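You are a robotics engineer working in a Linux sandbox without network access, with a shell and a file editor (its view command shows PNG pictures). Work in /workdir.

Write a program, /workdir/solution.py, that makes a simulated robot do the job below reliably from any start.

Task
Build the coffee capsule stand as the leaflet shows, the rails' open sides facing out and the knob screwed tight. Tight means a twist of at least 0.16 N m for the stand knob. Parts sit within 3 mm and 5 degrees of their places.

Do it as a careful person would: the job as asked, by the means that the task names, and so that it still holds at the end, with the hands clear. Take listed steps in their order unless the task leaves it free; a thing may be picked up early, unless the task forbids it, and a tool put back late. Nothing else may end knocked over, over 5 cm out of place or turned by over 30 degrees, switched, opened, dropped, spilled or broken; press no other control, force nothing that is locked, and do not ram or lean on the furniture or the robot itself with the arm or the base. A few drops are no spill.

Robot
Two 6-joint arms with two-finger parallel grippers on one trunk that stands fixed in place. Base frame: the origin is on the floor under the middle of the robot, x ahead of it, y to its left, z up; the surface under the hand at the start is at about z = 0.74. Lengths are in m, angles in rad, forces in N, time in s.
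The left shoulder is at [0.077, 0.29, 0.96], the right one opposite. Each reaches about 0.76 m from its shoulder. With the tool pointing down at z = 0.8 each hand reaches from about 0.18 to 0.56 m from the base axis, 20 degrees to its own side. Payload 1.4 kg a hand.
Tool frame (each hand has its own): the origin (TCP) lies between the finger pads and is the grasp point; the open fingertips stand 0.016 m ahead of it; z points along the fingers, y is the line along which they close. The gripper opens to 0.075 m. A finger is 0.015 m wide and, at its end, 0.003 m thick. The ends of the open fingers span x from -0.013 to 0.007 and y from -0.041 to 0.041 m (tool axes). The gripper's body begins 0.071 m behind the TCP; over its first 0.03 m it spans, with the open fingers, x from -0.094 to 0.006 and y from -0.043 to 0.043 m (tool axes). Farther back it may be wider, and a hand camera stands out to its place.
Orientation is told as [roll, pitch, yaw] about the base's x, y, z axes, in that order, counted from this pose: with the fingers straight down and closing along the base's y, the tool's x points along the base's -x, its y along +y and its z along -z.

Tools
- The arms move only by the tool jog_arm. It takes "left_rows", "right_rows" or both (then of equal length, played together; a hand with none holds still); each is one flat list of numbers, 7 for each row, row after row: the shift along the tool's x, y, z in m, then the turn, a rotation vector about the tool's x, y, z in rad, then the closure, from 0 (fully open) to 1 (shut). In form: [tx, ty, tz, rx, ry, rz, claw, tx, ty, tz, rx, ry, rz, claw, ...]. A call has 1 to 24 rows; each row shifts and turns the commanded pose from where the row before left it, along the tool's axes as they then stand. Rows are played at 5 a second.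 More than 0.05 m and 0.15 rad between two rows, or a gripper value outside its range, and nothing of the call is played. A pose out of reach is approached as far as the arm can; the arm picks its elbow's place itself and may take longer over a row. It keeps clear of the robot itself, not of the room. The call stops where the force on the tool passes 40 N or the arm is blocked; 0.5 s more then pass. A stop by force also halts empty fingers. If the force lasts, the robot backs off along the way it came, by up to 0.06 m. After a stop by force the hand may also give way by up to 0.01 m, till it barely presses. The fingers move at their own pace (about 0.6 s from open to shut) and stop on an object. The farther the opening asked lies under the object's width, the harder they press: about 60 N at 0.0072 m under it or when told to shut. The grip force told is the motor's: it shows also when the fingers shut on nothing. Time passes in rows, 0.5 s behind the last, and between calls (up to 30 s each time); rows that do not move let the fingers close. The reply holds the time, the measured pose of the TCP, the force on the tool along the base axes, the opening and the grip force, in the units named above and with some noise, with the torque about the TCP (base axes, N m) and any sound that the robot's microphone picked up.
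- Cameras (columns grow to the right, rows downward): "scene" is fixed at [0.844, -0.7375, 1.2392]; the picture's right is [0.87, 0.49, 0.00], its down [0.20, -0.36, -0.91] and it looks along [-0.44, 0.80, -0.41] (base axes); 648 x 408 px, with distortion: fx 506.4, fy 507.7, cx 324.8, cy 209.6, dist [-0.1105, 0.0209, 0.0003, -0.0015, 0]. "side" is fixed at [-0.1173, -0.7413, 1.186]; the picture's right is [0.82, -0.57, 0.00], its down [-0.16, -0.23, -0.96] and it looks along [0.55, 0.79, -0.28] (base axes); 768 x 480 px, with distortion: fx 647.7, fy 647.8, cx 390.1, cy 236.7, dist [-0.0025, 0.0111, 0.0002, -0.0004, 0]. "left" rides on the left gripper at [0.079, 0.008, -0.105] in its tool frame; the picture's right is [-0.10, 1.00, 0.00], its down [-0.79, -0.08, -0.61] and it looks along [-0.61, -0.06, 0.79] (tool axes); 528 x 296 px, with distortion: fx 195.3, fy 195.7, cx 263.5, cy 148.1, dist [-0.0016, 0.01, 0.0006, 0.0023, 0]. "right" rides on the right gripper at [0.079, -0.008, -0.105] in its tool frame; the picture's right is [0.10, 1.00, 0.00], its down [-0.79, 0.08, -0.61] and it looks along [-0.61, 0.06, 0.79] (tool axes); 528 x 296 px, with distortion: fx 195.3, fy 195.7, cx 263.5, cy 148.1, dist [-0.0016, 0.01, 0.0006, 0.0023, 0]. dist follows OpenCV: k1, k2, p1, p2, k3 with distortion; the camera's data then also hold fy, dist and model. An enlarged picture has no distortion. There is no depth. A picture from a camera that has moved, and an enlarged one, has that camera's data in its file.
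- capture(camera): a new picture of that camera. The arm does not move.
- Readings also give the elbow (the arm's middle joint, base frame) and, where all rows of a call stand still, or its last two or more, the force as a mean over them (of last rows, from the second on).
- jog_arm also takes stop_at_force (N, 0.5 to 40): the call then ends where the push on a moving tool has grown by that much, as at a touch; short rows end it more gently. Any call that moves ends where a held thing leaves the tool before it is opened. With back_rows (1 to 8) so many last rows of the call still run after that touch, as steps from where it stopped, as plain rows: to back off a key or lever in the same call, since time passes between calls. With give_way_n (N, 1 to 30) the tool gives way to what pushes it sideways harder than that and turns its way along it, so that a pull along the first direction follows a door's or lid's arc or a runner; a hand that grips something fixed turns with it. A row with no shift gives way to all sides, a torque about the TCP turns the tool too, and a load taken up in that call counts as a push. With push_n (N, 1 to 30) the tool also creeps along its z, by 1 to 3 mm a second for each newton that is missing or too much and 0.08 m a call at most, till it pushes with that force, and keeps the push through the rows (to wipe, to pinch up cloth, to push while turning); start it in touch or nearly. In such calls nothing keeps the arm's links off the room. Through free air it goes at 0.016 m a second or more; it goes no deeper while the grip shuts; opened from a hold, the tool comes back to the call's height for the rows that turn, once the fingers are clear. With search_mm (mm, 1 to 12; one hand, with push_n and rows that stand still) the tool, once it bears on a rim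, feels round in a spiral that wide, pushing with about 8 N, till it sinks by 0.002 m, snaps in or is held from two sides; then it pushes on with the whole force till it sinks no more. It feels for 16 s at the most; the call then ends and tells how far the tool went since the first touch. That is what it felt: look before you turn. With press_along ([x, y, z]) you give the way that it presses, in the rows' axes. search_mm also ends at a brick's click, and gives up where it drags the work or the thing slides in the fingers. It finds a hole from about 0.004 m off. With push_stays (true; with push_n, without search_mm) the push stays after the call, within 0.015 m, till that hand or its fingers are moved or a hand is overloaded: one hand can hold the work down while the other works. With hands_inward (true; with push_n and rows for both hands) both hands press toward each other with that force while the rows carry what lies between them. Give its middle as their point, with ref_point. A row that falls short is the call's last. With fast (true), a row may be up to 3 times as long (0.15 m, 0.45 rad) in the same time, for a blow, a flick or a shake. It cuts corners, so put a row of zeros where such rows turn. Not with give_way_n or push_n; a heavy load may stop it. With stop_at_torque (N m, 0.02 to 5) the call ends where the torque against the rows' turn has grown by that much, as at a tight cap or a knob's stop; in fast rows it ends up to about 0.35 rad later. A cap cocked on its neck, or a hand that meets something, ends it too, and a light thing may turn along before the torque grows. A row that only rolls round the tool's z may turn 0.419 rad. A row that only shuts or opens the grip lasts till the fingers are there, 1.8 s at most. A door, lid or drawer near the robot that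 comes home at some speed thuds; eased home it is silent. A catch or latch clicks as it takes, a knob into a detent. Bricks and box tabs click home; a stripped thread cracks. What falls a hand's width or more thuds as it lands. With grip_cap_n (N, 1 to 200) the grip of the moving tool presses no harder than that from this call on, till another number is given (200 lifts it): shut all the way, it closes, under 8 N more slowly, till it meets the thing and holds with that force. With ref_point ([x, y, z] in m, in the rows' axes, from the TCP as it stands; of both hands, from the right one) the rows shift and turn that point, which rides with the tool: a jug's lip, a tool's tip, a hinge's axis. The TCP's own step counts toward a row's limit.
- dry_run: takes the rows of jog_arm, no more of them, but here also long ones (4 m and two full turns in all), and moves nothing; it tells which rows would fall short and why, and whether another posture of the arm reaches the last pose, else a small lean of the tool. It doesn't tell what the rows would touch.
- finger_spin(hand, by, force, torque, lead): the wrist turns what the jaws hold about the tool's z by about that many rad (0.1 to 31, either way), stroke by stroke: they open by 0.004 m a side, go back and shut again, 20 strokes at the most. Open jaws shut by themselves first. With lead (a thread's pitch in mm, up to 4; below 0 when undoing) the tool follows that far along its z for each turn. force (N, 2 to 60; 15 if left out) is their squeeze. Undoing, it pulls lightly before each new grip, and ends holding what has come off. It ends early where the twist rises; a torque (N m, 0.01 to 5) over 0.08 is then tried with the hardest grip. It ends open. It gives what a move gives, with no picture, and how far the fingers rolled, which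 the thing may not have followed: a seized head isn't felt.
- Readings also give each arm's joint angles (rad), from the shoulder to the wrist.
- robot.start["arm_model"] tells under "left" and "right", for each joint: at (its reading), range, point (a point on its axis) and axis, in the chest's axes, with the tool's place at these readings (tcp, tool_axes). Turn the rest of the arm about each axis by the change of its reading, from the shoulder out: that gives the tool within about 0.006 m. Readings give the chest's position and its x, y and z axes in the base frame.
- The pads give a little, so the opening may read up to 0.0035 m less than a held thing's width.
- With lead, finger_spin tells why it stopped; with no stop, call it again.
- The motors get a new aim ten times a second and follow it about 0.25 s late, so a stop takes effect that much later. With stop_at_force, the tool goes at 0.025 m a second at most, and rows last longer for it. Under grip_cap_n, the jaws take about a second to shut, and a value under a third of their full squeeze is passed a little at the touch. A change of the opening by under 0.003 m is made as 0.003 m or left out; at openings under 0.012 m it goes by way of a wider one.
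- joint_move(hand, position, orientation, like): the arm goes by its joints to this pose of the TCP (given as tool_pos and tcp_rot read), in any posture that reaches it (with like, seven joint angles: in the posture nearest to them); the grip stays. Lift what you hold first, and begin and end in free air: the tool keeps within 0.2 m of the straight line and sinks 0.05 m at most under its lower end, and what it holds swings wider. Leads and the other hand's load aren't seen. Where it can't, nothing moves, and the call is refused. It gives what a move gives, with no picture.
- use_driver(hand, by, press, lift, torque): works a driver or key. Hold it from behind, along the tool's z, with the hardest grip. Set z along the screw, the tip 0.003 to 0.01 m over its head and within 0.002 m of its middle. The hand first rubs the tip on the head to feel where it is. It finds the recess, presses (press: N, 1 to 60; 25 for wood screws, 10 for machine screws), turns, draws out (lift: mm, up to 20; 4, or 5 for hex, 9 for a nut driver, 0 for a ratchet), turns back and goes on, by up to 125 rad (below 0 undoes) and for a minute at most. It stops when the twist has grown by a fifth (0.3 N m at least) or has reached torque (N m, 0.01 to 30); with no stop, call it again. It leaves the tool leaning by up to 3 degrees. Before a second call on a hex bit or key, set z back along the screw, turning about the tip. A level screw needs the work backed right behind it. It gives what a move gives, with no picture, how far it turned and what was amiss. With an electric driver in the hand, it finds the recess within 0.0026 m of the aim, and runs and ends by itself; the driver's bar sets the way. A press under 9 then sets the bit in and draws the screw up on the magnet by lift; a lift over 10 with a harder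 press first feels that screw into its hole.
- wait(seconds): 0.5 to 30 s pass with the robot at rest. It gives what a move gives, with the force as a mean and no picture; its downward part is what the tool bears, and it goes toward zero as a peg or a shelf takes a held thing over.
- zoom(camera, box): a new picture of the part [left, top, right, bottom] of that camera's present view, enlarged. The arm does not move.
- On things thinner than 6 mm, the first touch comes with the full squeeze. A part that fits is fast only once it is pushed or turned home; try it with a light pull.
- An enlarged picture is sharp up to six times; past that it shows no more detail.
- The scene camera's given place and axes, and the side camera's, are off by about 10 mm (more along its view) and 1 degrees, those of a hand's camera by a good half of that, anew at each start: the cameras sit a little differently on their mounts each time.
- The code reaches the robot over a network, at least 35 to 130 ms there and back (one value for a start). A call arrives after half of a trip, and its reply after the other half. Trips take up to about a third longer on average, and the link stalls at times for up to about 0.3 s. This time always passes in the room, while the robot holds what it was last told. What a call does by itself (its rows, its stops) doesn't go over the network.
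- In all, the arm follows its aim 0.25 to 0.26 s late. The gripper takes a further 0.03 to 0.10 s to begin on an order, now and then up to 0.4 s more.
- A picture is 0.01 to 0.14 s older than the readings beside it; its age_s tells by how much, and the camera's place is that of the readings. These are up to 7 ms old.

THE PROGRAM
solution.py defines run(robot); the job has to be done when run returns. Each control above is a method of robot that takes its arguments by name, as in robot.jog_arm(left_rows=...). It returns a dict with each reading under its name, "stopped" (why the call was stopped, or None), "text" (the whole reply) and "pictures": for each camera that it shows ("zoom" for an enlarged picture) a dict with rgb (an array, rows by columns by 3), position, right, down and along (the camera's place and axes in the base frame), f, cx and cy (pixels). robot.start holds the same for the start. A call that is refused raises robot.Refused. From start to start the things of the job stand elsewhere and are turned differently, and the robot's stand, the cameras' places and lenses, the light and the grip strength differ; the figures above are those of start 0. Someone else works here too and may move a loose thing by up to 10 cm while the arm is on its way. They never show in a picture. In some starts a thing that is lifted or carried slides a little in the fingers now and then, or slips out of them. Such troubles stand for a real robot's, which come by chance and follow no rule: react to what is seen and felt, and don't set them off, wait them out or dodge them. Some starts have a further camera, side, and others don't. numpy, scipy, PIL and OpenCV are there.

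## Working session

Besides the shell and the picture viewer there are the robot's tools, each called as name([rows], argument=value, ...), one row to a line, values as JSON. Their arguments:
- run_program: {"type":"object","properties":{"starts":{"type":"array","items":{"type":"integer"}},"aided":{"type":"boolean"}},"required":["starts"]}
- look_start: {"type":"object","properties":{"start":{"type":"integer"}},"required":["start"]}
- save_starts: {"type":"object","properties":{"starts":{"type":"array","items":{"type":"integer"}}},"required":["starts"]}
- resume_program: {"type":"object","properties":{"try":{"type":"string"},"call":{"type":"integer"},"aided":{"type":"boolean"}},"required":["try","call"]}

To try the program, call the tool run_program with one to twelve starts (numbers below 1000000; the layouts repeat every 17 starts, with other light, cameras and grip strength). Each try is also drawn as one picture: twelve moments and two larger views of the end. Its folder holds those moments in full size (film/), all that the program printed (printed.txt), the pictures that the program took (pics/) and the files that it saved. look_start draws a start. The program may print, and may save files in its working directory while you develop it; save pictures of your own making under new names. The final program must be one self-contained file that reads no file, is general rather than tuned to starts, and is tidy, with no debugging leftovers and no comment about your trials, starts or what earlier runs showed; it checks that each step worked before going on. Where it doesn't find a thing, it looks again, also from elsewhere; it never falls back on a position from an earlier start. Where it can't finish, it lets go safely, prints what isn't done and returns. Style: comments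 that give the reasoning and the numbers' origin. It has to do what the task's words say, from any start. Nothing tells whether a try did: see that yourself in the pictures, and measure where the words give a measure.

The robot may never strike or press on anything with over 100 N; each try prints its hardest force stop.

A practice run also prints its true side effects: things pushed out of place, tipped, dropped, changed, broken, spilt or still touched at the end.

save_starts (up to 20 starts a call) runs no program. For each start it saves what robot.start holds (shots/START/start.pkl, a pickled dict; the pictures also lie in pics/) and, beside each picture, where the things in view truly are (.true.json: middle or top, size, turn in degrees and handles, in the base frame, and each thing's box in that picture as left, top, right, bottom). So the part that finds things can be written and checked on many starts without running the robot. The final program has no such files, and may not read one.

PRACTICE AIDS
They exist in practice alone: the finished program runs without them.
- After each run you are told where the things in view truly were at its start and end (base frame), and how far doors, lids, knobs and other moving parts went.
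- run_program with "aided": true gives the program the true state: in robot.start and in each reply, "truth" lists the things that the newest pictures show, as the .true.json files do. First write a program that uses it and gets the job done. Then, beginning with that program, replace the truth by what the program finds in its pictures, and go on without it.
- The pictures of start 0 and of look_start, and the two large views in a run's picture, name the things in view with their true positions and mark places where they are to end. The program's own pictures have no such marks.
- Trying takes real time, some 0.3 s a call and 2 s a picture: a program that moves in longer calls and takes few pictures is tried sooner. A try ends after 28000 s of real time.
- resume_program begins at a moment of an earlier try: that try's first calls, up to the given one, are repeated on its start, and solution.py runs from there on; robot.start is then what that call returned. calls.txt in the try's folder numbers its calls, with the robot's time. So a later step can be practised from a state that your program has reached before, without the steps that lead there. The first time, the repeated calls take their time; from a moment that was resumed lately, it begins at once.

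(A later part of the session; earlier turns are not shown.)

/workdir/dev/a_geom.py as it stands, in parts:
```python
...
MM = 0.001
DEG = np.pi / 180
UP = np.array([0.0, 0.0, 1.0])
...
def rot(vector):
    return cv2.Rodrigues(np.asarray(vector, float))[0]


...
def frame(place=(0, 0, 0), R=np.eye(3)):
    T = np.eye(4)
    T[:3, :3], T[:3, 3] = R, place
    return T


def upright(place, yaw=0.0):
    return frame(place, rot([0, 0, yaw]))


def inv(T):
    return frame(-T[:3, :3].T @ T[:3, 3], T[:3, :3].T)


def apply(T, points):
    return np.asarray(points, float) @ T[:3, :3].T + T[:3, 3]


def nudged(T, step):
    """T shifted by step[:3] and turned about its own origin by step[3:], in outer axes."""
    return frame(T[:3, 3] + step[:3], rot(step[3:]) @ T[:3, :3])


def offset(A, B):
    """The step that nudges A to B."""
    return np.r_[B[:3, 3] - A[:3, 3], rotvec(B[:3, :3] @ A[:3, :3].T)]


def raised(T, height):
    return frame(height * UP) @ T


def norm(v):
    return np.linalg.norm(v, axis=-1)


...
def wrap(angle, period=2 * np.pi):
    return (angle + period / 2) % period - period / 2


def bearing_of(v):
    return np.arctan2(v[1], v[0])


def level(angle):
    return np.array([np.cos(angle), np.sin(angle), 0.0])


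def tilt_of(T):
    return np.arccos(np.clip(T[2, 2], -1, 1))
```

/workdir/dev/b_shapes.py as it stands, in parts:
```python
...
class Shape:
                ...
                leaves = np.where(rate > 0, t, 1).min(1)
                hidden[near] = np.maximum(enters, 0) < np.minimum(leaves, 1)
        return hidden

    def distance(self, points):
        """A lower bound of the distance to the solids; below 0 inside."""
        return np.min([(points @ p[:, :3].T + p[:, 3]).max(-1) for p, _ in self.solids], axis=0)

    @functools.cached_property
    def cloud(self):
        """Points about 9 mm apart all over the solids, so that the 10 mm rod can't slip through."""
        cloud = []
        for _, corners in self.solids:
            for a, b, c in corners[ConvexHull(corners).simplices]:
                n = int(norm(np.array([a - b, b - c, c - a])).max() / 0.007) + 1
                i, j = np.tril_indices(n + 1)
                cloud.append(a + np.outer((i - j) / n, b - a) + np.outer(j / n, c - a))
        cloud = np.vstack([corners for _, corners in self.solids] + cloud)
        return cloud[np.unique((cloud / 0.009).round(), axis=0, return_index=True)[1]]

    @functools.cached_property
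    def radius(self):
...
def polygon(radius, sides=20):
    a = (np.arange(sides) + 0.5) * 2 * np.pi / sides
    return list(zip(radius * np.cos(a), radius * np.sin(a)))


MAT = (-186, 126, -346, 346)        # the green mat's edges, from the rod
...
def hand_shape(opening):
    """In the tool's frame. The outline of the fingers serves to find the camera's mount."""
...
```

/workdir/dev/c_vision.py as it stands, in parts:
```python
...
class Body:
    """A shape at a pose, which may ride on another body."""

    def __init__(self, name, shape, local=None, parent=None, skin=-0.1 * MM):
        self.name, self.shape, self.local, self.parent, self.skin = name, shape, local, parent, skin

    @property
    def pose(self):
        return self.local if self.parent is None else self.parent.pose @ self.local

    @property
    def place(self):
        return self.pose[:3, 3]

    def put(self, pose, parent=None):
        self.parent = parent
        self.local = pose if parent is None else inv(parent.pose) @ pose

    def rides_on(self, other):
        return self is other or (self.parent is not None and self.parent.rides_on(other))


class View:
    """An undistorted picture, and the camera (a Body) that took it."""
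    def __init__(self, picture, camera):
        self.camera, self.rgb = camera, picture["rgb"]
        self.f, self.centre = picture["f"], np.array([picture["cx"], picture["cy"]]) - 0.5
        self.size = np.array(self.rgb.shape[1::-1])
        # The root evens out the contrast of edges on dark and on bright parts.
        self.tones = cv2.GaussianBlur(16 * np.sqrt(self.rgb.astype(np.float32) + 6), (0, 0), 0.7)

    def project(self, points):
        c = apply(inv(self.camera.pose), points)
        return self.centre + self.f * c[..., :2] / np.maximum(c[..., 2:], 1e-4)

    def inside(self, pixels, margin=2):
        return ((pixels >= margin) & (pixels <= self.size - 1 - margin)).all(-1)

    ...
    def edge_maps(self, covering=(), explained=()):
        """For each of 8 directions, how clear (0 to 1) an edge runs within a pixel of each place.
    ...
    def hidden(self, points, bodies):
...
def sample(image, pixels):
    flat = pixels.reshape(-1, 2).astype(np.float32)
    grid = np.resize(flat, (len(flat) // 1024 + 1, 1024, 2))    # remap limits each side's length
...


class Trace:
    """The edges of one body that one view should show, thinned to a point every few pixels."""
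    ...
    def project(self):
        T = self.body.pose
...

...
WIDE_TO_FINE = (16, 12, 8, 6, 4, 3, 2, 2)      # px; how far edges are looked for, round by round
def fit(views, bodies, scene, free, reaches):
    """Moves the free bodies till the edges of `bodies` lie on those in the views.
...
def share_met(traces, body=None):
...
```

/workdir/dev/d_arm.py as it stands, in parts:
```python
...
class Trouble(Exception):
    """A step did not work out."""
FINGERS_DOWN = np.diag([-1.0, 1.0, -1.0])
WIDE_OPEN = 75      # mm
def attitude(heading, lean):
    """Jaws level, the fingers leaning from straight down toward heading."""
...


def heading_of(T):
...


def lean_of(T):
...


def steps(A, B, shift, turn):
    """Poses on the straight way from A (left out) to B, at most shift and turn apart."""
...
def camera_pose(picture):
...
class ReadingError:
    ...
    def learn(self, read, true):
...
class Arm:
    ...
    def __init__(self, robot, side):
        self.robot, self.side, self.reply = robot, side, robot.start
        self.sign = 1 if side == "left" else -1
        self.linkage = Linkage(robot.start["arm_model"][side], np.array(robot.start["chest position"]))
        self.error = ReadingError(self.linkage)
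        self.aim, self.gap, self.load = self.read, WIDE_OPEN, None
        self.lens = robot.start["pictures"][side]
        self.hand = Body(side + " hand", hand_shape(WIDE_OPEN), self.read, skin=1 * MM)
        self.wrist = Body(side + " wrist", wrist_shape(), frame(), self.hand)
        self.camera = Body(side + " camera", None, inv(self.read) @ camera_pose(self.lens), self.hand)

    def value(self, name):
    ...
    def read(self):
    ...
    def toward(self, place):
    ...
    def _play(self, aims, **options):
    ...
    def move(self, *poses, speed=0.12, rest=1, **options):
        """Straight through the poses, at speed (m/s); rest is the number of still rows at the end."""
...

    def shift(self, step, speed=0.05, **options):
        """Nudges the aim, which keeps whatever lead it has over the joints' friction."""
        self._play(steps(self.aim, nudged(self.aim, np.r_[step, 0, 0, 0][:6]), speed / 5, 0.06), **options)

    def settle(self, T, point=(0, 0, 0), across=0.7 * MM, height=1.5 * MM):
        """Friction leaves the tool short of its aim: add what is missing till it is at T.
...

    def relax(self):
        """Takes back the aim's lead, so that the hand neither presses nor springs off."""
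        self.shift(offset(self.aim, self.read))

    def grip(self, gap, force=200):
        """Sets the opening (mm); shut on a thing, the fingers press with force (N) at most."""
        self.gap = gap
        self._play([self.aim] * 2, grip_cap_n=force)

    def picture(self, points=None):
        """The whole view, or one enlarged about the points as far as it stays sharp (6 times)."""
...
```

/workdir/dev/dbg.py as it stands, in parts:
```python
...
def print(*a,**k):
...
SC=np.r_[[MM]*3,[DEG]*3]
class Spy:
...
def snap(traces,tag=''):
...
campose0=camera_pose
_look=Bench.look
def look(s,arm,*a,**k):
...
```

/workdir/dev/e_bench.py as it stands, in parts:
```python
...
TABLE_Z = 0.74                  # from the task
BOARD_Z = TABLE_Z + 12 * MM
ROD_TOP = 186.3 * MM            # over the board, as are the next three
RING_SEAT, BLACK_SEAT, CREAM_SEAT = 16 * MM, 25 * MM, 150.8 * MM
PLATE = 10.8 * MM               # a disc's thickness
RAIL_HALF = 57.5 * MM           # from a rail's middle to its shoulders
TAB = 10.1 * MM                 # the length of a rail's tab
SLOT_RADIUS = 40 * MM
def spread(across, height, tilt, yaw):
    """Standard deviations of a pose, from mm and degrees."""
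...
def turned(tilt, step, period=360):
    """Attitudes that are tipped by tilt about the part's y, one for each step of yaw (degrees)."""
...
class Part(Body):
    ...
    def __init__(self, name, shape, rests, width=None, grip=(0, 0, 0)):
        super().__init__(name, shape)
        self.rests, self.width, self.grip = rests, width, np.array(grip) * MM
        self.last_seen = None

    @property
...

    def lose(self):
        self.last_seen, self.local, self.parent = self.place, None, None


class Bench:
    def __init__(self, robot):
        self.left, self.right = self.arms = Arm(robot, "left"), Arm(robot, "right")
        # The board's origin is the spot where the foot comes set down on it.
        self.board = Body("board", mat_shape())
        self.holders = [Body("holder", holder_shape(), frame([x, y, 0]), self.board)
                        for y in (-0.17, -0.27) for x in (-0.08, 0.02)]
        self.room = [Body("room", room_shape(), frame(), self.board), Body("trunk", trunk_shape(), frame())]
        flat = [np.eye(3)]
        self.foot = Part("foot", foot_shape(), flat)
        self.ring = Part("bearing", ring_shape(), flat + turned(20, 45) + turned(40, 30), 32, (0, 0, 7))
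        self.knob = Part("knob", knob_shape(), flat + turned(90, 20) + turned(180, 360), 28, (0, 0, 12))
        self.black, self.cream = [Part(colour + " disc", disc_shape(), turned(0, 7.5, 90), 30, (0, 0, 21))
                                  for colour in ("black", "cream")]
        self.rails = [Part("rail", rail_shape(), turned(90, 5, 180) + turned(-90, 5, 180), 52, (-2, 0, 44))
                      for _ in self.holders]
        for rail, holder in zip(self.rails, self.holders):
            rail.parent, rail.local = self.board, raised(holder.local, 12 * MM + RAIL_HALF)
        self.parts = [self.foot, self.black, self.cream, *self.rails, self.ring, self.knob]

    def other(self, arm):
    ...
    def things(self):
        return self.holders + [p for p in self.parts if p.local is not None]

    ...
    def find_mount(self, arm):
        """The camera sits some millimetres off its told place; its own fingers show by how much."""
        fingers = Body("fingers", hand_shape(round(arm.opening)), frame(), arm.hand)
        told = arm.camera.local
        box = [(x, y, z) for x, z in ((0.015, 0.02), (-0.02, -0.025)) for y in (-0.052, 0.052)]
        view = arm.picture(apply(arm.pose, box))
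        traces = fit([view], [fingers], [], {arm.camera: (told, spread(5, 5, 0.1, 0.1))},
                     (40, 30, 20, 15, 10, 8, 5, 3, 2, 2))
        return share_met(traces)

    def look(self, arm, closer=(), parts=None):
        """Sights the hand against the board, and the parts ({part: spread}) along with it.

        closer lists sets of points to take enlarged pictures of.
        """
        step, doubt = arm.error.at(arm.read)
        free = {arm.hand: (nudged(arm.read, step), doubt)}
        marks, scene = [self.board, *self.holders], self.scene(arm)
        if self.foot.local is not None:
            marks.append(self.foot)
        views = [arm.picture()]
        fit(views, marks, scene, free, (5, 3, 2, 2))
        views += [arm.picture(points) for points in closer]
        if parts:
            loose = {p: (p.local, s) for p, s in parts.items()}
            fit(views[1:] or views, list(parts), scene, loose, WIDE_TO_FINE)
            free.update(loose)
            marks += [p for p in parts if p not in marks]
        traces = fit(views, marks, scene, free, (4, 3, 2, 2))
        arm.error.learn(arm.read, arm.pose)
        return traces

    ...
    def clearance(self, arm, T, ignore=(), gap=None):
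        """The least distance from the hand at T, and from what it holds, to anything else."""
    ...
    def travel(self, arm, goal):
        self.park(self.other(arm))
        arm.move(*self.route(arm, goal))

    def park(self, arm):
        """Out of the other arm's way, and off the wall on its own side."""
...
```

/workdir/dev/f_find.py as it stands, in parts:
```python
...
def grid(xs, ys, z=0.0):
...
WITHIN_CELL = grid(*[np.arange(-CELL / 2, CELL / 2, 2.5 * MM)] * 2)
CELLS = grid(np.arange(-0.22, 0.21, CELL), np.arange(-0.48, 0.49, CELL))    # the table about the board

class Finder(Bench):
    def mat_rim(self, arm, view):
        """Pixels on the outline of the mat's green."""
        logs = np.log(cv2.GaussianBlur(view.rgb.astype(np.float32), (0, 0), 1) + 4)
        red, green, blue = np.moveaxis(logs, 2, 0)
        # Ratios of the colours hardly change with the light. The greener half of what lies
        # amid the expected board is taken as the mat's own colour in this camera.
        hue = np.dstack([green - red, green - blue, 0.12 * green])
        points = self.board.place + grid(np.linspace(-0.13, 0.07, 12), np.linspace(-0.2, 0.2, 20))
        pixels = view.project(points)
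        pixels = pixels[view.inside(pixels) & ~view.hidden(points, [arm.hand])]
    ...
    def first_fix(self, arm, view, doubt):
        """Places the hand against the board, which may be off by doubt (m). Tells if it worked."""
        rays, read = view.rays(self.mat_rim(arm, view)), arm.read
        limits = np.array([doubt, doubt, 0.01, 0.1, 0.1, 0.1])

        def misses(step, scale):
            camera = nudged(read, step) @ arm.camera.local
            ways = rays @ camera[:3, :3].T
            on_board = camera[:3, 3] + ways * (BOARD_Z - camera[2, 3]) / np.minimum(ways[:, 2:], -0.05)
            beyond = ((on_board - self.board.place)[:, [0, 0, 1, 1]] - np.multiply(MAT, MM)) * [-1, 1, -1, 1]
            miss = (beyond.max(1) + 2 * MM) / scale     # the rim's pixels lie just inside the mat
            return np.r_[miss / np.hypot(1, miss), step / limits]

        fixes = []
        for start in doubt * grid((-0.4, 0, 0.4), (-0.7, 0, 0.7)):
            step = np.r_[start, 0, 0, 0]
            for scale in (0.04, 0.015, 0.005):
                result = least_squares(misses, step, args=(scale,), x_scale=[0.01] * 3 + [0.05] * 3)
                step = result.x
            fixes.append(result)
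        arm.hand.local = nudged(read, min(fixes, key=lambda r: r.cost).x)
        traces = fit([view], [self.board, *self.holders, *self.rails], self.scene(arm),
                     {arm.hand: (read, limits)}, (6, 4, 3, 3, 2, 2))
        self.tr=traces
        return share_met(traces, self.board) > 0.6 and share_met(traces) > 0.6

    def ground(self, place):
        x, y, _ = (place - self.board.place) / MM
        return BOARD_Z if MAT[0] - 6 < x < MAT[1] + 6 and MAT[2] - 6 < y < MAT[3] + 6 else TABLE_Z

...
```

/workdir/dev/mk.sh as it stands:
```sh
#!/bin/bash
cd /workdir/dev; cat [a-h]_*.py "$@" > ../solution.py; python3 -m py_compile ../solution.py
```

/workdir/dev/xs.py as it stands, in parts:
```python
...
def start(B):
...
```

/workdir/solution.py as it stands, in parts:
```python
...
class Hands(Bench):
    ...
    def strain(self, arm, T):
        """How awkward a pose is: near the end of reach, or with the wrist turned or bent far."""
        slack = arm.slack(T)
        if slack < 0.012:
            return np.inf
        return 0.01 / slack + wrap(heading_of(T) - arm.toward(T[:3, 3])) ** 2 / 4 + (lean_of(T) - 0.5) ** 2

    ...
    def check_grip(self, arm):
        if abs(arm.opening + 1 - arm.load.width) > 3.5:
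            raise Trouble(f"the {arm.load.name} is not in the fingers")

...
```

```bash
cd /workdir/dev && python3 - <<'E'
s=open('f_find.py').read()
s=s.replace("        self.tr=traces\n","")
a=s.index("    def ground(self")
s=s[:a]+'''    def find_board(self):
        """From over the table's near edge each camera takes in the whole board.

        The left arm's readings settle where the board is; all else is measured against the board.
        """
        self.board.local = frame([0.46, 0, BOARD_Z])     # amid the arms' reach, till it is seen
        for arm in self.arms:
            arm.move(frame([0.28, arm.sign * 0.26, 1.01], attitude(0, 5 * DEG)))
        for arm, doubt in zip(self.arms, (0.12, 0.02)):
            for x, y in ((0.26, 0.1), (0.23, 0.04), (0.3, 0.15), (0.27, 0.22), (0.33, 0.05)):
                arm.move(frame([x, arm.sign * y, 1.0], FINGERS_DOWN))
                self.find_mount(arm)
                if self.first_fix(arm, arm.picture(), doubt):
                    break
            else:
                raise Trouble(f"the {arm.side} camera does not find the work board")
            if arm is self.left:
                back = frame(arm.read[:3, 3] - arm.hand.place)
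                back[2, 3] = 0
                self.board.local, arm.hand.local = back @ self.board.local, back @ arm.pose
            arm.error.learn(arm.read, arm.pose)
            # Two more sightings with the wrist turned tell the joints' errors apart.
            for x, y, heading, lean in ((0.3, 0.17, 20, 10), (0.34, 0.28, 45, 20)):
                arm.move(frame([x, arm.sign * y, 1.0], attitude(-arm.sign * heading * DEG, lean * DEG)))
                self.look(arm)

    def ground(self, places):
        x, y, _ = (places - self.board.place).T / MM
        return np.where((MAT[0] - 6 < x) & (x < MAT[1] + 6) & (abs(y) < MAT[3] + 6), BOARD_Z, TABLE_Z)

    def hunches(self, view, maps, part, lift):
        """The likeliest spots for the part, the best first, each as a list of poses."""
        scored, middles = [], self.board.place + CELLS
        for middle in middles[view.inside(view.project(middles), -5)]:
            shifts = WITHIN_CELL + np.outer(self.ground(middle + WITHIN_CELL) - BOARD_Z, UP)
            for R in part.rests:
                ghost = Body(part.name, part.shape, frame(middle + (lift - (part.shape.cloud @ R[2]).min()) * UP, R))
                support = Trace(view, ghost, [ghost], 3).support(maps, shifts) + UPRIGHT_BONUS * (R[2, 2] > 0.99)
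                scored.append((support.max(), frame(shifts[support.argmax()]) @ ghost.pose))
        spots = []
        for support, pose in sorted(scored, key=lambda s: -s[0])[:200]:
            if support > 0.3:
                same = [s for s in spots if norm(s[0][:2, 3] - pose[:2, 3]) < 0.025]
                same[0].append(pose) if same else spots.append([pose])
        return spots

    def confirm(self, arm, part, poses):
        """Tries the poses on an enlarged picture and keeps the best, if its edges are well met."""
        view, best, most = arm.picture(apply(poses[0], part.shape.cloud)), None, 0.8
        for pose in poses:
            part.put(pose)
            level_rest = tilt_of(pose) < 5 * DEG
            doubt = spread(4, 2, 1.5 if level_rest else 8, 8)
            traces = fit([view], [part], self.scene(arm), {part: (pose, doubt)}, WIDE_TO_FINE)
            merit = share_met(traces) + UPRIGHT_BONUS * level_rest
            self.note(view, part, traces, merit)
            if merit > most and len(traces[0].points) > 0.55 * len(Trace(view, part, [part]).points):
                # The two discs are of one shape; the black one is darker than the mat.
                plate = view.project(apply(part.pose, [[x * MM, y * MM, PLATE] for x, y in polygon(52)]))
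                light = np.percentile(sample(view.rgb, plate)[:, 1], 70) > 1.15 * arm.mat_colour[1]
                if part is not (self.black if light else self.cream):
                    best, most = part.pose, merit
        part.local = best
        return best is not None

    def note(self, *a): pass

    def viewpoints(self, points):
        """(arm, pose, how well it shows each point) for poses high over the board."""
        for arm, x, y, turn, lean in itertools.product(self.arms, (0.25, 0.33, 0.41), np.arange(-0.3, 0.31, 0.1),
                                                       (-50, 0, 50), (3, 15)):
            place = np.array([x, np.clip(self.board.place[1] + y, -0.4, 0.4), 0.99])
            T = frame(place, attitude(arm.toward(place) + turn * DEG, lean * DEG))
            if arm.sign * y > -0.15 and arm.slack(T) > 0.012:
                view = View(arm.lens, Body("camera", None, T @ arm.camera.local))
                scene = [Body("hand", arm.hand.shape, T, skin=8 * MM), *self.things()]
                seen = view.inside(view.project(points), 25) & ~view.hidden(points, scene)
                yield arm, T, seen * np.minimum(1, 0.4 / norm(points - view.camera.place)) ** 3

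    def search(self, part, arm, expected=()):
        """Looks from one place after another, each time for most of what is not yet seen."""
        points = self.board.place + CELLS + 0.015 * UP
        unseen = np.where(self.ground(points) == BOARD_Z, 1.0, 0.2)
        if part.last_pose is not None:
            unseen += 10 * np.exp(-(norm(points[:, :2] - part.last_pose[:2, 3]) / 0.1) ** 2)
            expected = [*expected, part.last_pose]
        options = None
        # Later rounds allow for a part that has come to lie on a disc or on the foot.
        for lift in [0] * 5 + [12 * MM, 36 * MM, 0] * 3:
            view = arm.picture()
            maps = view.edge_maps([arm.hand, self.other(arm).hand, self.other(arm).wrist],
                                  [Trace(view, b, self.scene(arm), 2) for b in (self.board, *self.things())])
            if any(self.confirm(arm, part, [T]) for T in expected if view.inside(view.project(T[:3, 3]), 10)):
                return
            if any(self.confirm(arm, part, poses[:6]) for poses in self.hunches(view, maps, part, lift)[:4]):
                return
            options = options or list(self.viewpoints(points))
            arm, T, seen = options.pop(np.argmax([seen @ unseen for _, _, seen in options]))
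            unseen *= 1 - 0.85 * seen
            arm.grip(WIDE_OPEN)
            self.travel(arm, T)
            self.look(arm)
        raise Trouble(f"the {part.name} is nowhere to be seen")
'''
s=s.replace("\n\nclass Finder","UPRIGHT_BONUS = 0.06    # a tipped pose has to fit this much better than an upright one\n\n\nclass Finder")
open('f_find.py','w').write(s)

s=open('c_vision.py').read()
s=s.replace('''        # The root evens out the contrast of edges on dark and on bright parts.
        self.tones = cv2.GaussianBlur(16 * np.sqrt(self.rgb.astype(np.float32) + 6), (0, 0), 0.7)
''','''
    @functools.cached_property
    def tones(self):
        # The root evens out the contrast of edges on dark and on bright parts.
        return cv2.GaussianBlur(16 * np.sqrt(self.rgb.astype(np.float32) + 6), (0, 0), 0.7)
''')
s=s.replace('''    def put(self, pose, parent=None):''','''    @property
    def known(self):
        return self.local is not None and (self.parent is None or self.parent.known)

    def put(self, pose, parent=None):''')
open('c_vision.py','w').write(s)

s=open('e_bench.py').read()
s=s.replace("        self.last_seen = None\n","        self.last_pose = self.seat = None\n")
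s=s.replace("        self.last_seen, self.local, self.parent = self.place, None, None\n","        if self.known:\n            self.last_pose = self.pose\n        self.local = self.parent = self.seat = None\n")
s=s.replace(" + turned(180, 360)","").replace("if p.local is not None]","if p.known]").replace("if self.foot.local is not None:","if self.foot.known:")
s=s.replace("loose = {p: (p.local, s) for p, s in parts.items()}","loose = {p: (p.expected, s) for p, s in parts.items()}")
s=s.replace('''    def lose(self):''','''    @property
    def expected(self):
        """Where it was last seen; once it is built in, on its seat, however that has turned."""
        return self.local if self.seat is None else upright(self.seat.local[:3, 3], bearing_of(self.local[:3, 0]))

    def lose(self):''')
s=s.replace("fit(views, marks, scene, free, (5, 3, 2, 2))","fit(views, marks, scene, free, (8, 5, 3, 2))")
s=s.replace("        told = arm.camera.local\n","").replace("{arm.camera: (told,","{arm.camera: (arm.told_mount,")
s=s.replace("        self.parts = [self.foot, self.black, self.cream, *self.rails, self.ring, self.knob]","        self.parts = [self.foot, self.ring, self.black, *self.rails, self.cream, self.knob]")
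open('e_bench.py','w').write(s)

s=open('d_arm.py').read()
s=s.replace('''        self.camera = Body(side + " camera", None, inv(self.read) @ camera_pose(self.lens), self.hand)
''','''        self.told_mount = inv(self.read) @ camera_pose(self.lens)
        self.camera = Body(side + " camera", None, self.told_mount, self.hand)
        self.mat_colour = None
''')
s=s.replace('''    def relax(self):''','''    def wriggle(self, radius):
        """Stirs the aim round a widening spiral, with a little twist, and back to the middle."""
        ways = [np.r_[radius * share * level(12 * share), 0, 0, 8 * radius * np.sin(20 * share)]
                for share in np.linspace(0.2, 1, 23)]
        self._play([nudged(self.aim, way) for way in ways] + [self.aim])

    def relax(self):''')
s=s.replace('''        self.gap = gap
        self._play([self.aim] * 2, grip_cap_n=force)''','''        if gap != self.gap or gap == 0:
            self.gap = gap
            self._play([self.aim] * 2, grip_cap_n=force)''')
open('d_arm.py','w').write(s)
E
cat > g_hands.py <<'E'


# ---------------------------------------------------------------------------
# Taking parts, carrying them and putting them down
# ---------------------------------------------------------------------------

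PAD = np.array([0, 0, 11 * MM])     # where the fingers bear: 5 mm short of their ends
CARRY_GRIP = 30                     # N; many times the heaviest part's weight
TAKE_GAP, LEAVE_GAP = 16, 8         # mm by which the open jaws are wider than the part
LEANS = np.array([0, 10, 20, 25, 30, 35, 40, 45, 50, 60, 70, 80, 90]) * DEG
BEST_LEAN = 35 * DEG                # gives reach, and lets the rod pass far between the fingers


def hold_on(part, heading, lean):
    """The tool's pose in the part's frame."""
    R = attitude(heading, lean)
    return frame(part.grip - R @ PAD, R)


class Hands(Finder):
    # -- planning --

    def strain(self, arm, T):
        """How awkward a pose is: near the end of reach, or with the wrist turned or bent far."""
        slack = arm.slack(T)
        if slack < 0.012:
            return np.inf
        return (0.01 / slack + wrap(heading_of(T) - arm.toward(T[:3, 3])) ** 2 / 4
                + (lean_of(T) - BEST_LEAN) ** 2 + 4 * T[2, 1] ** 2)

    def off_the_ground(self, T, gap):
        """T, or up to 3 mm higher, so that the fingertips stay twice the arm's jitter off the board."""
        room = self.room[0]
        lowest = room.shape.distance(apply(inv(room.pose) @ T, hand_shape(gap).cloud)).min()
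        return raised(T, np.clip(2 * MM - lowest, 0, 3 * MM))

    def plan(self, part, start, goals, rise, also=()):
        """(arm, hold, goal) to take the part from start to rise over one of the goals, or None.

        also lists further poses of the part that the same hold has to reach.
        """
        options, gap = [], part.width + TAKE_GAP
        headings = np.arange(0, 360, 180 if part in self.rails else 15) * DEG
        for arm, heading, lean in itertools.product(self.arms, headings, LEANS):
            hold = hold_on(part, heading, lean)
            if (start @ hold)[2, 2] < -0.5:
                strain = sum(self.strain(arm, T @ hold) for T in (raised(start, 0.04), *also))
                for goal in goals if strain < np.inf else ():
                    over = raised(goal.pose, rise) @ hold
                    if abs(wrap(heading_of(over) - arm.toward(over[:3, 3]))) < 2:
                        options.append((strain + self.strain(arm, over), arm, hold, goal))
        for strain, arm, hold, goal in sorted(options, key=lambda option: option[0]):
            if strain == np.inf:
                break
            pick = self.off_the_ground(start @ hold, gap)
            away = [part, self.other(arm).hand, self.other(arm).wrist]
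            # Both ends are tested 4 mm up, so that only the room to the sides counts.
            if (arm.slack(pick) > 0.008 and self.clearance(arm, raised(pick, 4 * MM), away, gap) > 4 * MM
                    and self.clearance(arm, raised(goal.pose @ hold, 4 * MM), away, part.width + LEAVE_GAP) > 3 * MM):
                return arm, inv(start) @ pick, goal
        return None

    def free_spots(self, part):
        """Lists of goals at which the part can be stood upright, the handiest first."""
        others = [b for b in self.things() if b is not part]
        if part in self.rails:
            return [[Body("spot", None, frame([0, 0, 12 * MM + RAIL_HALF]), holder)] for holder in self.holders
                    if all(norm((b.place - holder.place)[:2]) > 0.03 for b in others if b is not holder)]
        spots = grid(np.arange(-0.12, 0.07, 0.03), np.arange(-0.12, 0.29, 0.03))
        obstacles = np.vstack([apply(b.pose, b.shape.cloud) for b in others]) - self.board.place
        room = norm(spots[:, None, :2] - obstacles[:, :2]).min(1) - norm(part.shape.cloud[:, :2]).max()
        cost = norm((spots + self.board.place - part.place)[:, :2]) - 3 * np.minimum(room, 0.06)
        return [[Body("spot", None, frame(spots[k], R), self.board) for R in turned(0, 30)]
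                for k in np.argsort(cost) if room[k] > 0.015]

    # -- doing --

    def sight(self, arm, part, doubt, closer=(), others=None):
        """Measures the part anew; other parts ({part: spread}) may have shifted as well."""
        parts = {**(others or {}), part: doubt}
        traces = self.look(arm, [part.outline, *closer], parts)
        if share_met(traces, part) < 0.7 and part is arm.load:
            self.find_in_hand(arm)
            traces = self.look(arm, [part.outline, *closer], parts)
        if share_met(traces, part) < 0.6:
            raise Trouble(f"the {part.name} is not where it should be")
        return traces

    def find_in_hand(self, arm):
        """Between flat pads a part can slide along them and pivot about the line of the jaws."""
        part, view = arm.load, arm.picture()
        maps, pad, scored = view.edge_maps(), arm.pose @ frame(PAD), []
        shifts = grid(*[np.arange(-15, 16, 1.5) * MM] * 2)[:, [0, 2, 1]] @ pad[:3, :3].T
        for pivot in np.arange(-45, 46, 3) * DEG:
            ghost = Body(part.name, part.shape, pad @ frame(R=rot([0, pivot, 0])) @ inv(pad) @ part.pose)
            support = Trace(view, ghost, [ghost, arm.hand]).support(maps, shifts)
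            scored.append((support.max(), frame(shifts[support.argmax()]) @ ghost.pose))
        part.put(max(scored, key=lambda s: s[0])[1], arm.hand)

    def close_on(self, arm, part, force):
        arm.grip(0, force)
        part.put(part.pose, arm.hand)
        part.seat, arm.load = None, part
        self.check_grip(arm)

    def check_grip(self, arm):
        if not arm.holding:
            raise Trouble(f"the {arm.load.name} is not in the fingers")

    def grasp(self, arm, part, hold):
        """The part is looked at twice on the way in, as someone may have moved it meanwhile."""
        arm.grip(part.width + TAKE_GAP)
        self.travel(arm, raised(part.pose @ hold, 0.04))
        tilt = 0.7 if tilt_of(part.pose) < 3 * DEG else 5
        self.sight(arm, part, spread(3, 1, tilt, 4))
        arm.move(raised(part.pose @ hold, 0.02), raised(part.pose @ hold, 7 * MM), speed=0.06)
        self.sight(arm, part, spread(2, 1, tilt, 2))
        arm.settle(part.pose @ hold, across=1 * MM, height=0.8 * MM)
        self.close_on(arm, part, CARRY_GRIP)

    def carry(self, arm, goal):
        """Straight up, out of any holder, and then on till the load is at goal."""
        arm.move(raised(arm.pose, 0.025), speed=0.05)
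        self.check_grip(arm)
        self.sight(arm, arm.load, spread(2, 2, 4, 4))
        self.travel(arm, goal @ inv(arm.load.local))
        self.check_grip(arm)

    def lower(self, arm, goal, free_lead, stride=5 * MM):
        """Takes the load down to goal, or till it bears with about 5 N. Returns the height left."""
        for _ in range(30):
            miss = offset(arm.pose, goal @ inv(arm.load.local))
            if miss[2] > -1 * MM or arm.lead[2] < free_lead - 11 * MM:
                break
            arm.shift(0.6 * miss * [1, 1, 0, 1, 1, 1] - [0, 0, np.clip(-miss[2], 3 * MM, stride), 0, 0, 0])
            self.check_grip(arm)
        return arm.load.place[2] - goal[2, 3]

    def let_go(self, arm, gap=LEAVE_GAP):
        part = arm.load
        arm.relax()
        part.put(part.pose)
        arm.load = None
        arm.grip(part.width + gap)

    def rise(self, arm):
        """Back up the way that the hand came down, as far as the arm allows."""
        ways = [T for T in steps(arm.pose, raised(arm.pose, 0.04), 0.01, 1) if arm.slack(T) > 0.003]
        if ways:
            arm.move(ways[-1], speed=0.05)

    def set_down(self, arm, spot):
        part = arm.load
        self.carry(arm, raised(spot.pose, 0.025))
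        self.sight(arm, part, spread(2, 2, 3, 3), [spot.place + grid((-0.03, 0.03), (-0.03, 0.03))])
        arm.settle(raised(spot.pose, TAB + 4 * MM) @ inv(part.local), apply(part.local, part.bottom))
        if self.lower(arm, raised(spot.pose, -3 * MM), arm.lead[2]) > 6 * MM:
            raise Trouble(f"the {part.name} does not come down on its spot")
        self.let_go(arm)
        self.rise(arm)

    def put_aside(self, arm):
        """Stands the load on a free spot; failing that, brings it as low as it goes and opens."""
        part = arm.load
        for goals in self.free_spots(part)[:20]:
            for goal in sorted(goals, key=lambda g: self.strain(arm, g.pose @ inv(part.local)))[:3]:
                T = goal.pose @ inv(part.local)
                if (min(arm.slack(T), arm.slack(raised(T, 0.03))) > 0.01
                        and self.clearance(arm, raised(T, 5 * MM), [part], part.width + LEAVE_GAP) > 4 * MM):
                    self.set_down(arm, goal)
                    return
        self.lower(arm, raised(part.pose, -0.25), arm.lead[2], 0.01)
        self.let_go(arm)
        self.rise(arm)
E
cat > h_job.py <<'E'


# ---------------------------------------------------------------------------
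# The job, in the leaflet's order
# ---------------------------------------------------------------------------

RUNNING_GRIP = 18       # N; the knob slips in it at about 0.2 N m, which spares the thread
TIGHT = 0.16            # N m, from the task


class Job(Hands):
    def __init__(self, robot):
        super().__init__(robot)
        self.twist = 0.0

    def seats(self, part):
        """Where the part may go. A rail's open side, its -x, faces away from the rod."""
        if part in self.rails:
            slots = [Body("slot", None, frame(R=R) @ frame([-SLOT_RADIUS, 0, PLATE + RAIL_HALF]), self.black)
                     for R in turned(0, 90)]
            return [s for s in slots if not any(r.seat and norm(r.place - s.place) < 0.02 for r in self.rails)]
        height = {self.ring: RING_SEAT, self.black: BLACK_SEAT, self.cream: CREAM_SEAT, self.knob: KNOB_START}[part]
        if part is self.cream:
            return [Body("seat", None, upright(height * UP, bearing_of(self.black.local[:3, 0]) + k * np.pi / 2),
                         self.foot) for k in range(4)]
        return [Body("seat", None, frame(height * UP, R), self.foot) for R in turned(0, 30)]

    def sits_in(self, part, seat):
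        """Within the task's 3 mm and 5 degrees, less a margin for the measurement."""
        miss = offset(seat.pose, part.pose)
        if part is self.knob:
            miss[2] = max(miss[2], 0, KNOB_SEAT - KNOB_START - miss[2])
        if part in (self.ring, self.black, self.knob):
            miss[3:] = tilt_of(part.pose), 0, 0
        return norm(miss[:3]) < 2.5 * MM and norm(miss[3:]) < 4.5 * DEG

    def build_in(self, part):
        """Counts the part as built in, if it is in one of its seats."""
        part.seat = None
        part.seat = next((s for s in self.seats(part) if self.sits_in(part, s)), None)
        part.put(part.pose, part.seat and part.seat.parent)
        return part.seat is not None

    def play(self):
        """How far the stand's parts can shift: the foot slides, the discs turn and rock."""
        play = {self.foot: spread(1.5, 0.1, 0.1, 0.01)}
        for part in (self.black, self.cream):
            play[part] = spread(0.4, 0.4, 2, 4)
        for part in self.rails:
            play[part] = spread(0.7, 0.3, 0.7, 2)
        return {part: s for part, s in play.items() if part.seat or part is self.foot}

    def sight_at_stand(self, arm, part, doubt):
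        tip = apply(self.foot.pose, np.outer([ROD_TOP - 0.04, ROD_TOP + 0.01], UP))
        traces = self.sight(arm, part, doubt, [self.black.outline if part in self.rails else tip], self.play())
        if not self.black.seat and share_met(traces, self.foot) < 0.4:
            self.foot.lose()
            raise Trouble("the foot is not where it was")

    def inspect(self, arm, part):
        """From a hand's width off, checks that the part and the rails before it are in their seats."""
        heading = arm.toward(self.foot.place)
        for back in (0.1, 0.13, 0.16, 0.2):
            place = self.foot.place - back * level(heading) + max(0.175, part.place[2] - BOARD_Z + 0.07) * UP
            if arm.slack(frame(place, attitude(heading, 18 * DEG))) > 0.015:
                break
        self.travel(arm, frame(place, attitude(heading, 18 * DEG)))
        arm.grip(WIDE_OPEN)
        self.sight_at_stand(arm, part, spread(2, 3, 3, 8))
        for p in [part] + [r for r in self.rails if r.seat]:
            if not self.build_in(p):
                raise Trouble(f"the {p.name} is not in its seat")

    def insert(self, arm, goal, depth):
        """Lines the load up over goal, which lies depth under the first touch, and lowers it in."""
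        part = arm.load
        for _ in range(3):
            for height in (6 * MM, 3 * MM):
                self.sight_at_stand(arm, part, spread(2, 2, 3, 3))
                arm.settle(raised(goal.pose, depth + height) @ inv(part.local), apply(part.local, part.bottom))
            free_lead = arm.lead[2]
            # The fits leave 0.4 to 0.5 mm, less than the arm's jitter: a part that stands on
            # an edge is stirred under a light push till it drops in.
            for radius in (2 * MM, 3 * MM, 4 * MM, None):
                if self.lower(arm, raised(goal.pose, -4 * MM), free_lead) < 5.5 * MM:
                    return
                if radius:
                    arm.wriggle(radius)
            arm.move(raised(goal.pose, depth + 0.01) @ inv(part.local), speed=0.03)
        raise Trouble(f"the {part.name} does not go in")

    def arc(self, T, angle):
        """Poses that take T round the rod."""
        rod = self.foot.place
        return [upright(rod, a) @ frame(-rod) @ T for a in np.linspace(0, angle, int(abs(angle) / 0.08) + 2)[1:]]

    def swept_slot(self):
        """Where a rail is left, so that the next slot, a quarter turn on, faces the right arm."""
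        heading = self.right.toward(self.foot.place) - 45 * DEG
        return upright(self.foot.place + BLACK_SEAT * UP, heading) @ frame([-SLOT_RADIUS, 0, PLATE + RAIL_HALF])

    def turn_carousel(self, arm, angle):
        """The black disc runs on its bearing, so a rail in its slot serves as a crank."""
        arm.relax()
        arm.move(*self.arc(raised(arm.pose, -2 * MM), angle))
        self.black.local = upright((0, 0, 0), angle) @ self.black.local

    def bring_slot_round(self):
        """Takes a rail that is already in and turns the carousel on by it, as far as a hand can."""
        for angle, rail in itertools.product(np.array([-70, -45, -25]) * DEG, [r for r in self.rails if r.seat]):
            plan = self.plan(rail, rail.pose, [Body("slot", None, self.arc(rail.pose, angle)[-1])], 0)
            if plan:
                arm, hold, _ = plan
                self.grasp(arm, rail, hold)
                self.turn_carousel(arm, angle)
                self.let_go(arm)
                self.rise(arm)
                return self.inspect(arm, rail)
        raise Trouble("no free slot can be reached")

    def mount(self, part):
        """One try at getting the part from where it lies into its seat."""
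        goals, depth, also = self.seats(part), TAB, []
        if part in (self.ring, self.black):
            # These two are on the rod once they are past its shoulder, 10 mm under its top.
            for goal in goals:
                goal.local[2, 3] = ROD_TOP - 0.018
        if part not in self.rails:
            depth = ROD_TOP - goals[0].local[2, 3]
        elif len(goals) > 1:
            also = [self.swept_slot()]
        rise = depth + 0.012
        plan = self.plan(part, part.pose, goals, rise, also)
        if not plan and also:
            also, plan = [], self.plan(part, part.pose, goals, rise)
        if not plan:
            return self.make_reachable(part, goals, rise)
        arm, hold, goal = plan
        self.grasp(arm, part, hold)
        self.carry(arm, raised(goal.pose, rise))
        self.insert(arm, goal, depth)
        if part is self.knob:
            return self.screw(arm)
        if also:
            self.turn_carousel(arm, wrap(bearing_of(also[0][:3, 0]) - bearing_of(goal.pose[:3, 0])))
        if part in (self.ring, self.black):
            self.slide_down(arm)
        else:
            self.let_go(arm)
        self.rise(arm)
        self.inspect(arm, part)

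    def slide_down(self, arm):
        """Leads the part down till the rod nears the gripper's body, 73 mm behind the pads.

        From there the rod guides it to its seat.
        """
        part = arm.load
        height = ROD_TOP - part.grip[2] - min(0.07 / np.cos(lean_of(arm.pose)), 0.1)
        yaw = bearing_of(part.pose[:3, 0])
        while height < ROD_TOP - 0.02:
            goal = upright(self.foot.place + height * UP, yaw)
            T = goal @ inv(part.local)
            if arm.slack(T) > 0.005 and self.clearance(arm, T, [part, self.foot], part.width + TAKE_GAP) > 6 * MM:
                self.lower(arm, goal, arm.lead[2], 0.012)
                break
            height += 0.005
        self.let_go(arm, TAKE_GAP)
        part.put(upright(self.seats(part)[0].place, yaw))

    def make_reachable(self, part, goals, rise):
        """No one hold serves both ends: stand the part somewhere from where one does."""
        if part in self.rails and tilt_of(part.pose) < 10 * DEG and part.parent is self.board:
            return self.bring_slot_round()
        for spots in self.free_spots(part)[:24:1 if part in self.rails else 2]:
            plan = self.plan(part, part.pose, spots, 0.03)
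            if plan and (part in self.rails or self.plan(part, plan[2].pose, goals, rise)):
                arm, hold, spot = plan
                self.grasp(arm, part, hold)
                return self.set_down(arm, spot)
        raise Trouble(f"the {part.name} can't be taken where it lies")

    # -- the knob --

    def knob_grip(self, heading, lean):
        return frame([*self.foot.place[:2], self.knob.place[2]]) @ hold_on(self.knob, heading, lean)

    def stroke_for(self, arm):
        """(half the stroke, lean): the widest turn about the rod that the leaning hand can make.

        An upright hand, which finger_spin would need, seldom reaches the top of the rod.
        """
        middle = arm.toward(self.foot.place)
        away = [self.knob, self.foot, self.cream, self.other(arm).hand, self.other(arm).wrist]
        for half, lean in itertools.product(np.arange(55, 14, -5) * DEG, np.array([35, 40, 45, 50]) * DEG):
            ends = [self.knob_grip(middle + k * half, lean) for k in (-1, 0, 1)]
            if all(arm.slack(T) > 0.02 and self.clearance(arm, T, away) > 0.008 for T in ends):
                return half, lean
        return 0, 0

    def twist_read(self, arm):
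        """The torque against a clockwise turn, with the wrist's own friction in it."""
        return float(arm.value("torque")[2])

    def take_knob(self, arm, heading, lean, force):
        self.sight(arm, self.knob, spread(1, 2, 2, 0.01), others=self.play())
        arm.settle(self.knob_grip(heading, lean), across=1 * MM)
        self.close_on(arm, self.knob, force)

    def leave_knob(self, arm):
        self.let_go(arm, 12)
        self.knob.put(frame([*self.foot.place[:2], self.knob.place[2]]), self.foot)

    def screw(self, arm):
        """Runs the knob down stroke by stroke, about six turns of a 1 mm thread, then tightens it."""
        if arm.load:
            # The first stroke, in the grip that brought the knob, makes the thread catch.
            arm.relax()
            arm.move(*itertools.takewhile(lambda T: arm.slack(T) > 0.01,
                                          self.arc(raised(arm.pose, -4 * MM), -50 * DEG)))
            self.leave_knob(arm)
            self.rise(arm)
        arm = max(self.arms, key=lambda a: (self.stroke_for(a)[0], -self.stroke_for(a)[1], a is arm))
        (half, lean), middle = self.stroke_for(arm), arm.toward(self.foot.place)
        if not half:
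            raise Trouble("no hand can turn the knob")
        arm.grip(self.knob.width + 12)
        self.travel(arm, raised(self.knob_grip(middle, lean), 0.025))
        # A look at both ends of the stroke, so that the hand circles the rod without pulling at it.
        for turn, height in ((0, 0.025), (0, 0), (-half, 0)):
            arm.move(*self.arc(raised(self.knob_grip(middle, lean), height), turn), speed=0.06)
            self.sight(arm, self.knob, spread(1, 2, 2, 0.01), others=self.play())
        heights, running = [], []
        while len(heights) < 9 or heights[-9] - heights[-1] > 0.5 * MM:
            arm.move(*self.arc(self.knob_grip(heading_of(arm.pose), lean), wrap(middle + half - heading_of(arm.pose))))
            self.take_knob(arm, middle + half, lean, RUNNING_GRIP)
            heights.append(self.knob.place[2] - self.foot.place[2])
            # Near the seat the stroke goes in pieces, to end soon after the twist has risen.
            near = heights[-1] < KNOB_SEAT + 1.2 * MM
            way = self.arc(raised(self.knob_grip(middle + half, lean), -3 * MM), -2 * half)
            for piece in np.array_split(way, min(8, len(way)) if near else 1):
                arm.move(*piece, rest=2)
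                running.append(self.twist_read(arm))
                if near and running[-1] > 0.14 and self.tighten(arm, np.clip(np.median(running), 0.03, 0.1)):
                    self.leave_knob(arm)
                    self.rise(arm)
                    return self.inspect(arm, self.knob)
            self.leave_knob(arm)
        raise Trouble("the knob does not run down its thread")

    def tighten(self, arm, friction):
        """Winds the soft wrist up a little at a time, to nearly twice the twist asked for.

        The hand presses down meanwhile, or the foot would turn on the mat at about 0.3 N m.
        friction is what the torque read while the knob ran free.
        """
        arm.relax()
        arm.grip(0, 55)
        arm.shift(-0.012 * UP)
        twists = [0.0]
        while len(twists) < 14 and min(twists[-2:]) < 1.8 * TIGHT:
            arm.shift(offset(arm.pose, self.arc(arm.pose, -0.6 * DEG)[-1]), rest=3)
            twists.append(self.twist_read(arm) - friction)
        self.twist = max(min(pair) for pair in itertools.pairwise(twists))
        if self.twist > 1.3 * TIGHT:
            return True
        arm.grip(0, RUNNING_GRIP)
        return False

    # -- the whole --

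    def to_do(self):
        return [p for p in self.parts[1:] if not p.seat or (p is self.knob and self.twist < TIGHT)]

    def advance(self):
        """Finds what is lost, then goes at the first part that is not yet built in."""
        part = self.to_do()[0]
        # Large things first: once known, their hubs and rims can't be taken for the small ones.
        for lost in sorted(self.parts, key=lambda p: -p.shape.radius):
            if not lost.known:
                expected = [self.board] if lost is self.foot else []
                if lost is part and part.last_pose is not None:
                    expected = self.seats(part)[:4]
                self.search(lost, self.busy, [body.pose for body in expected])
        if not self.build_in(part):
            self.mount(part)
        elif part is self.knob:
            part.seat = None
            self.screw(self.busy)

    def recover(self):
        """Empties the hand and forgets where the part is, so that it is looked for afresh."""
        arm, part = self.busy, self.to_do()[0]
        if arm.holding:
            on_stand = self.foot.known and norm((arm.load.place - self.foot.place)[:2]) < 4 * MM
            if on_stand and arm.load.place[2] < self.foot.place[2] + ROD_TOP - (2 if part is self.knob else 20) * MM:
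                self.let_go(arm)
            else:
                self.put_aside(arm)
        elif arm.load:
            arm.load.lose()
            arm.load = None
        self.rise(arm)
        part.lose()
        arm.grip(WIDE_OPEN)

    def build(self):
        self.find_board()
        troubled = False
        for _ in range(30):
            try:
                if troubled:
                    self.recover()
                    troubled = False
                if not self.to_do():
                    return
                self.advance()
            except Trouble as trouble:
                print(f"Trying again: {trouble}.")
                troubled = True
        raise Trouble("too many tries have failed")


def run(robot):
    job = Job(robot)
    try:
        job.build()
        print(f"The stand is built; the knob took {job.twist:.2f} N m.")
    except Trouble as trouble:
        print(f"Stopped, as {trouble}. Not done: " + ", ".join(p.name for p in job.to_do()))
    for arm in job.arms:
        job.park(arm)
E
python3 - <<'E'
s=open('e_bench.py').read()
s=s.replace("PLATE = 10.8","KNOB_START, KNOB_SEAT = 183.5 * MM, 177.1 * MM     # where its thread catches, and where it ends\nPLATE = 10.8")
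s=s.replace("as are the next three","as are the seats")
s=s.replace("        self.last_pose = self.seat = None\n","        self.bottom = shape.cloud[:, 2].min() * UP\n        self.last_pose = self.seat = None\n")
s=s.replace("        # The board's origin is","        self.busy = self.right      # the arm that moved last\n        # The board's origin is")
s=s.replace("        self.park(self.other(arm))\n","        self.park(self.other(arm))\n        self.busy = arm\n")
open('e_bench.py','w').write(s)
s=open('d_arm.py').read()
s=s.replace('''    @property
    def lead(self):''','''    @property
    def holding(self):
        """The opening reads up to 3.5 mm under the width of what is held."""
        return self.load is not None and -4.5 < self.opening - self.load.width < 2.5

    @property
    def lead(self):''')
s=s.replace('''    def shift(self, step, speed=0.05, **options):''','''    def shift(self, step, rest=0):''')
s=s.replace('''        self._play(steps(self.aim, nudged(self.aim, np.r_[step, 0, 0, 0][:6]), speed / 5, 0.06), **options)''','''        aims = steps(self.aim, nudged(self.aim, np.r_[step, 0, 0, 0][:6]), 0.01, 0.06)
        self._play(aims + aims[-1:] * rest)''')
open('d_arm.py','w').write(s)
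s=open('dbg.py').read()
s=s[:s.index('_look=Bench.look')]+'''
import traceback
np.set_printoptions(precision=1)
def st(arm): return f"{arm.side[0]} lead {arm.lead/SC} F {arm.value('ft_force')} Mz {arm.value('torque')[2]} gap {arm.opening:.1f}"
def ps(p): return f'{p.name} {p.place/MM} tilt {tilt_of(p.pose)/DEG:.1f} yaw {bearing_of(p.pose[:3,0])/DEG:.0f}' if p.known else p.name+' lost'
def spy(cls,name,after):
    f=getattr(cls,name)
    def g(s,*a,**k):
        t=time.process_time(); r=f(s,*a,**k); x=after(s,r,*a); t=time.process_time()-t
        if x: print(f'[{SPY.n}] {name}',' '.join(str(x).split()),f'({t:.0f}s)' if t>2 else '')
        return r
    setattr(cls,name,g)
_look=Bench.look
def look(s,arm,closer=(),parts=None):
    T=arm.pose; P={p:p.local for p in parts or {}}; tr=_look(s,arm,closer,parts); snap(tr)
    names=list(dict.fromkeys(x.body for x in tr if x.body.name!='holder')); d=lambda a,b:'%.1f/%.1f'%(norm(offset(a,b)[:3])/MM,norm(offset(a,b)[3:])/DEG)
    print(f'  [{SPY.n}] look',arm.side[0],d(T,arm.pose),' '.join(f"{'*'*(b is arm.load)}{b.name[:5]}:{100*share_met(tr,b):.0f}"+(f'({d(P[b],b.local)})' if b in P else '') for b in names))
    return tr
Bench.look=look
def note(s,view,part,traces,merit):
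    print(f'  [{SPY.n}] try',ps(part),f'{merit:.2f}',len(traces[0].points) if traces else 0)
    if merit>.7: snap(traces,f'c{merit*100:.0f}')
Finder.note=note
spy(Finder,'first_fix',lambda s,r,arm,*a:f'{r} {offset(arm.read,arm.pose)/SC} mat {arm.mat_colour}')
spy(Bench,'find_mount',lambda s,r,arm:f'{r} {offset(arm.told_mount,arm.camera.local)/SC}')
spy(Finder,'find_board',lambda s,r:f'{s.board.place/MM}')
spy(Finder,'search',lambda s,r,p,*a:ps(p))
spy(Hands,'plan',lambda s,r,p,start,*a:f'{p.name} '+(f'{r[0].side} lean {lean_of(r[1])/DEG:.0f} from {wrap(heading_of(start@r[1]))/DEG:.0f} to {r[2].name} {wrap(heading_of(r[2].pose@r[1]))/DEG:.0f}' if r else 'NONE'))
spy(Hands,'grasp',lambda s,r,arm,p,h:st(arm)+f' off {offset(h,inv(p.local))/SC}')
spy(Hands,'lower',lambda s,r,arm,*a:f'{r/MM:.1f} '+st(arm))
spy(Hands,'find_in_hand',lambda s,r,arm:ps(arm.load))
spy(Hands,'put_aside',lambda s,r,arm:'.')
spy(Job,'turn_carousel',lambda s,r,arm,a:f'{a/DEG:.0f} '+st(arm))
spy(Job,'twist_read',lambda s,r,arm:f'{r} lead {arm.lead[5]/DEG:.1f} h {heading_of(arm.pose)/DEG:.1f} at {(s.knob.place-s.foot.place)/MM} F {arm.value("ft_force")}')
spy(Job,'tighten',lambda s,r,arm,f:f'{r} {s.twist:.2f} friction {f}')
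spy(Job,'inspect',lambda s,r,arm,p:ps(p)+' | '+' '.join(f'{offset(q.expected,q.local)/SC}' for q in [p]))
_ti=Trouble.__init__
def ti(s,*a):
    _ti(s,*a); print(f'[{SPY.n}] TROUBLE',*a,'<'.join(f.name for f in traceback.extract_stack()[-2:4:-1] if f.name!='g')[:90])
Trouble.__init__=ti
_run=run
def run(robot):
    global SPY
    SPY=Spy(robot)
    try: _run(SPY)
    finally: print('cpu %.0f wall %.0f'%(time.process_time(),time.time()-SPY.t0))
'''
open('dbg.py','w').write(s)
E
./mk.sh dbg.py; cat > ../lg <<'E'
#!/bin/bash
# lg RUN : short log
grep -v "^  \[.*\] \(look\|try\)\|twist_read\|^Trying" /workdir/runs/$1/log.txt | sed 's/  */ /g' | cut -c1-${2:-170}
E
chmod +x ../lg
```

```text
(no output)
```

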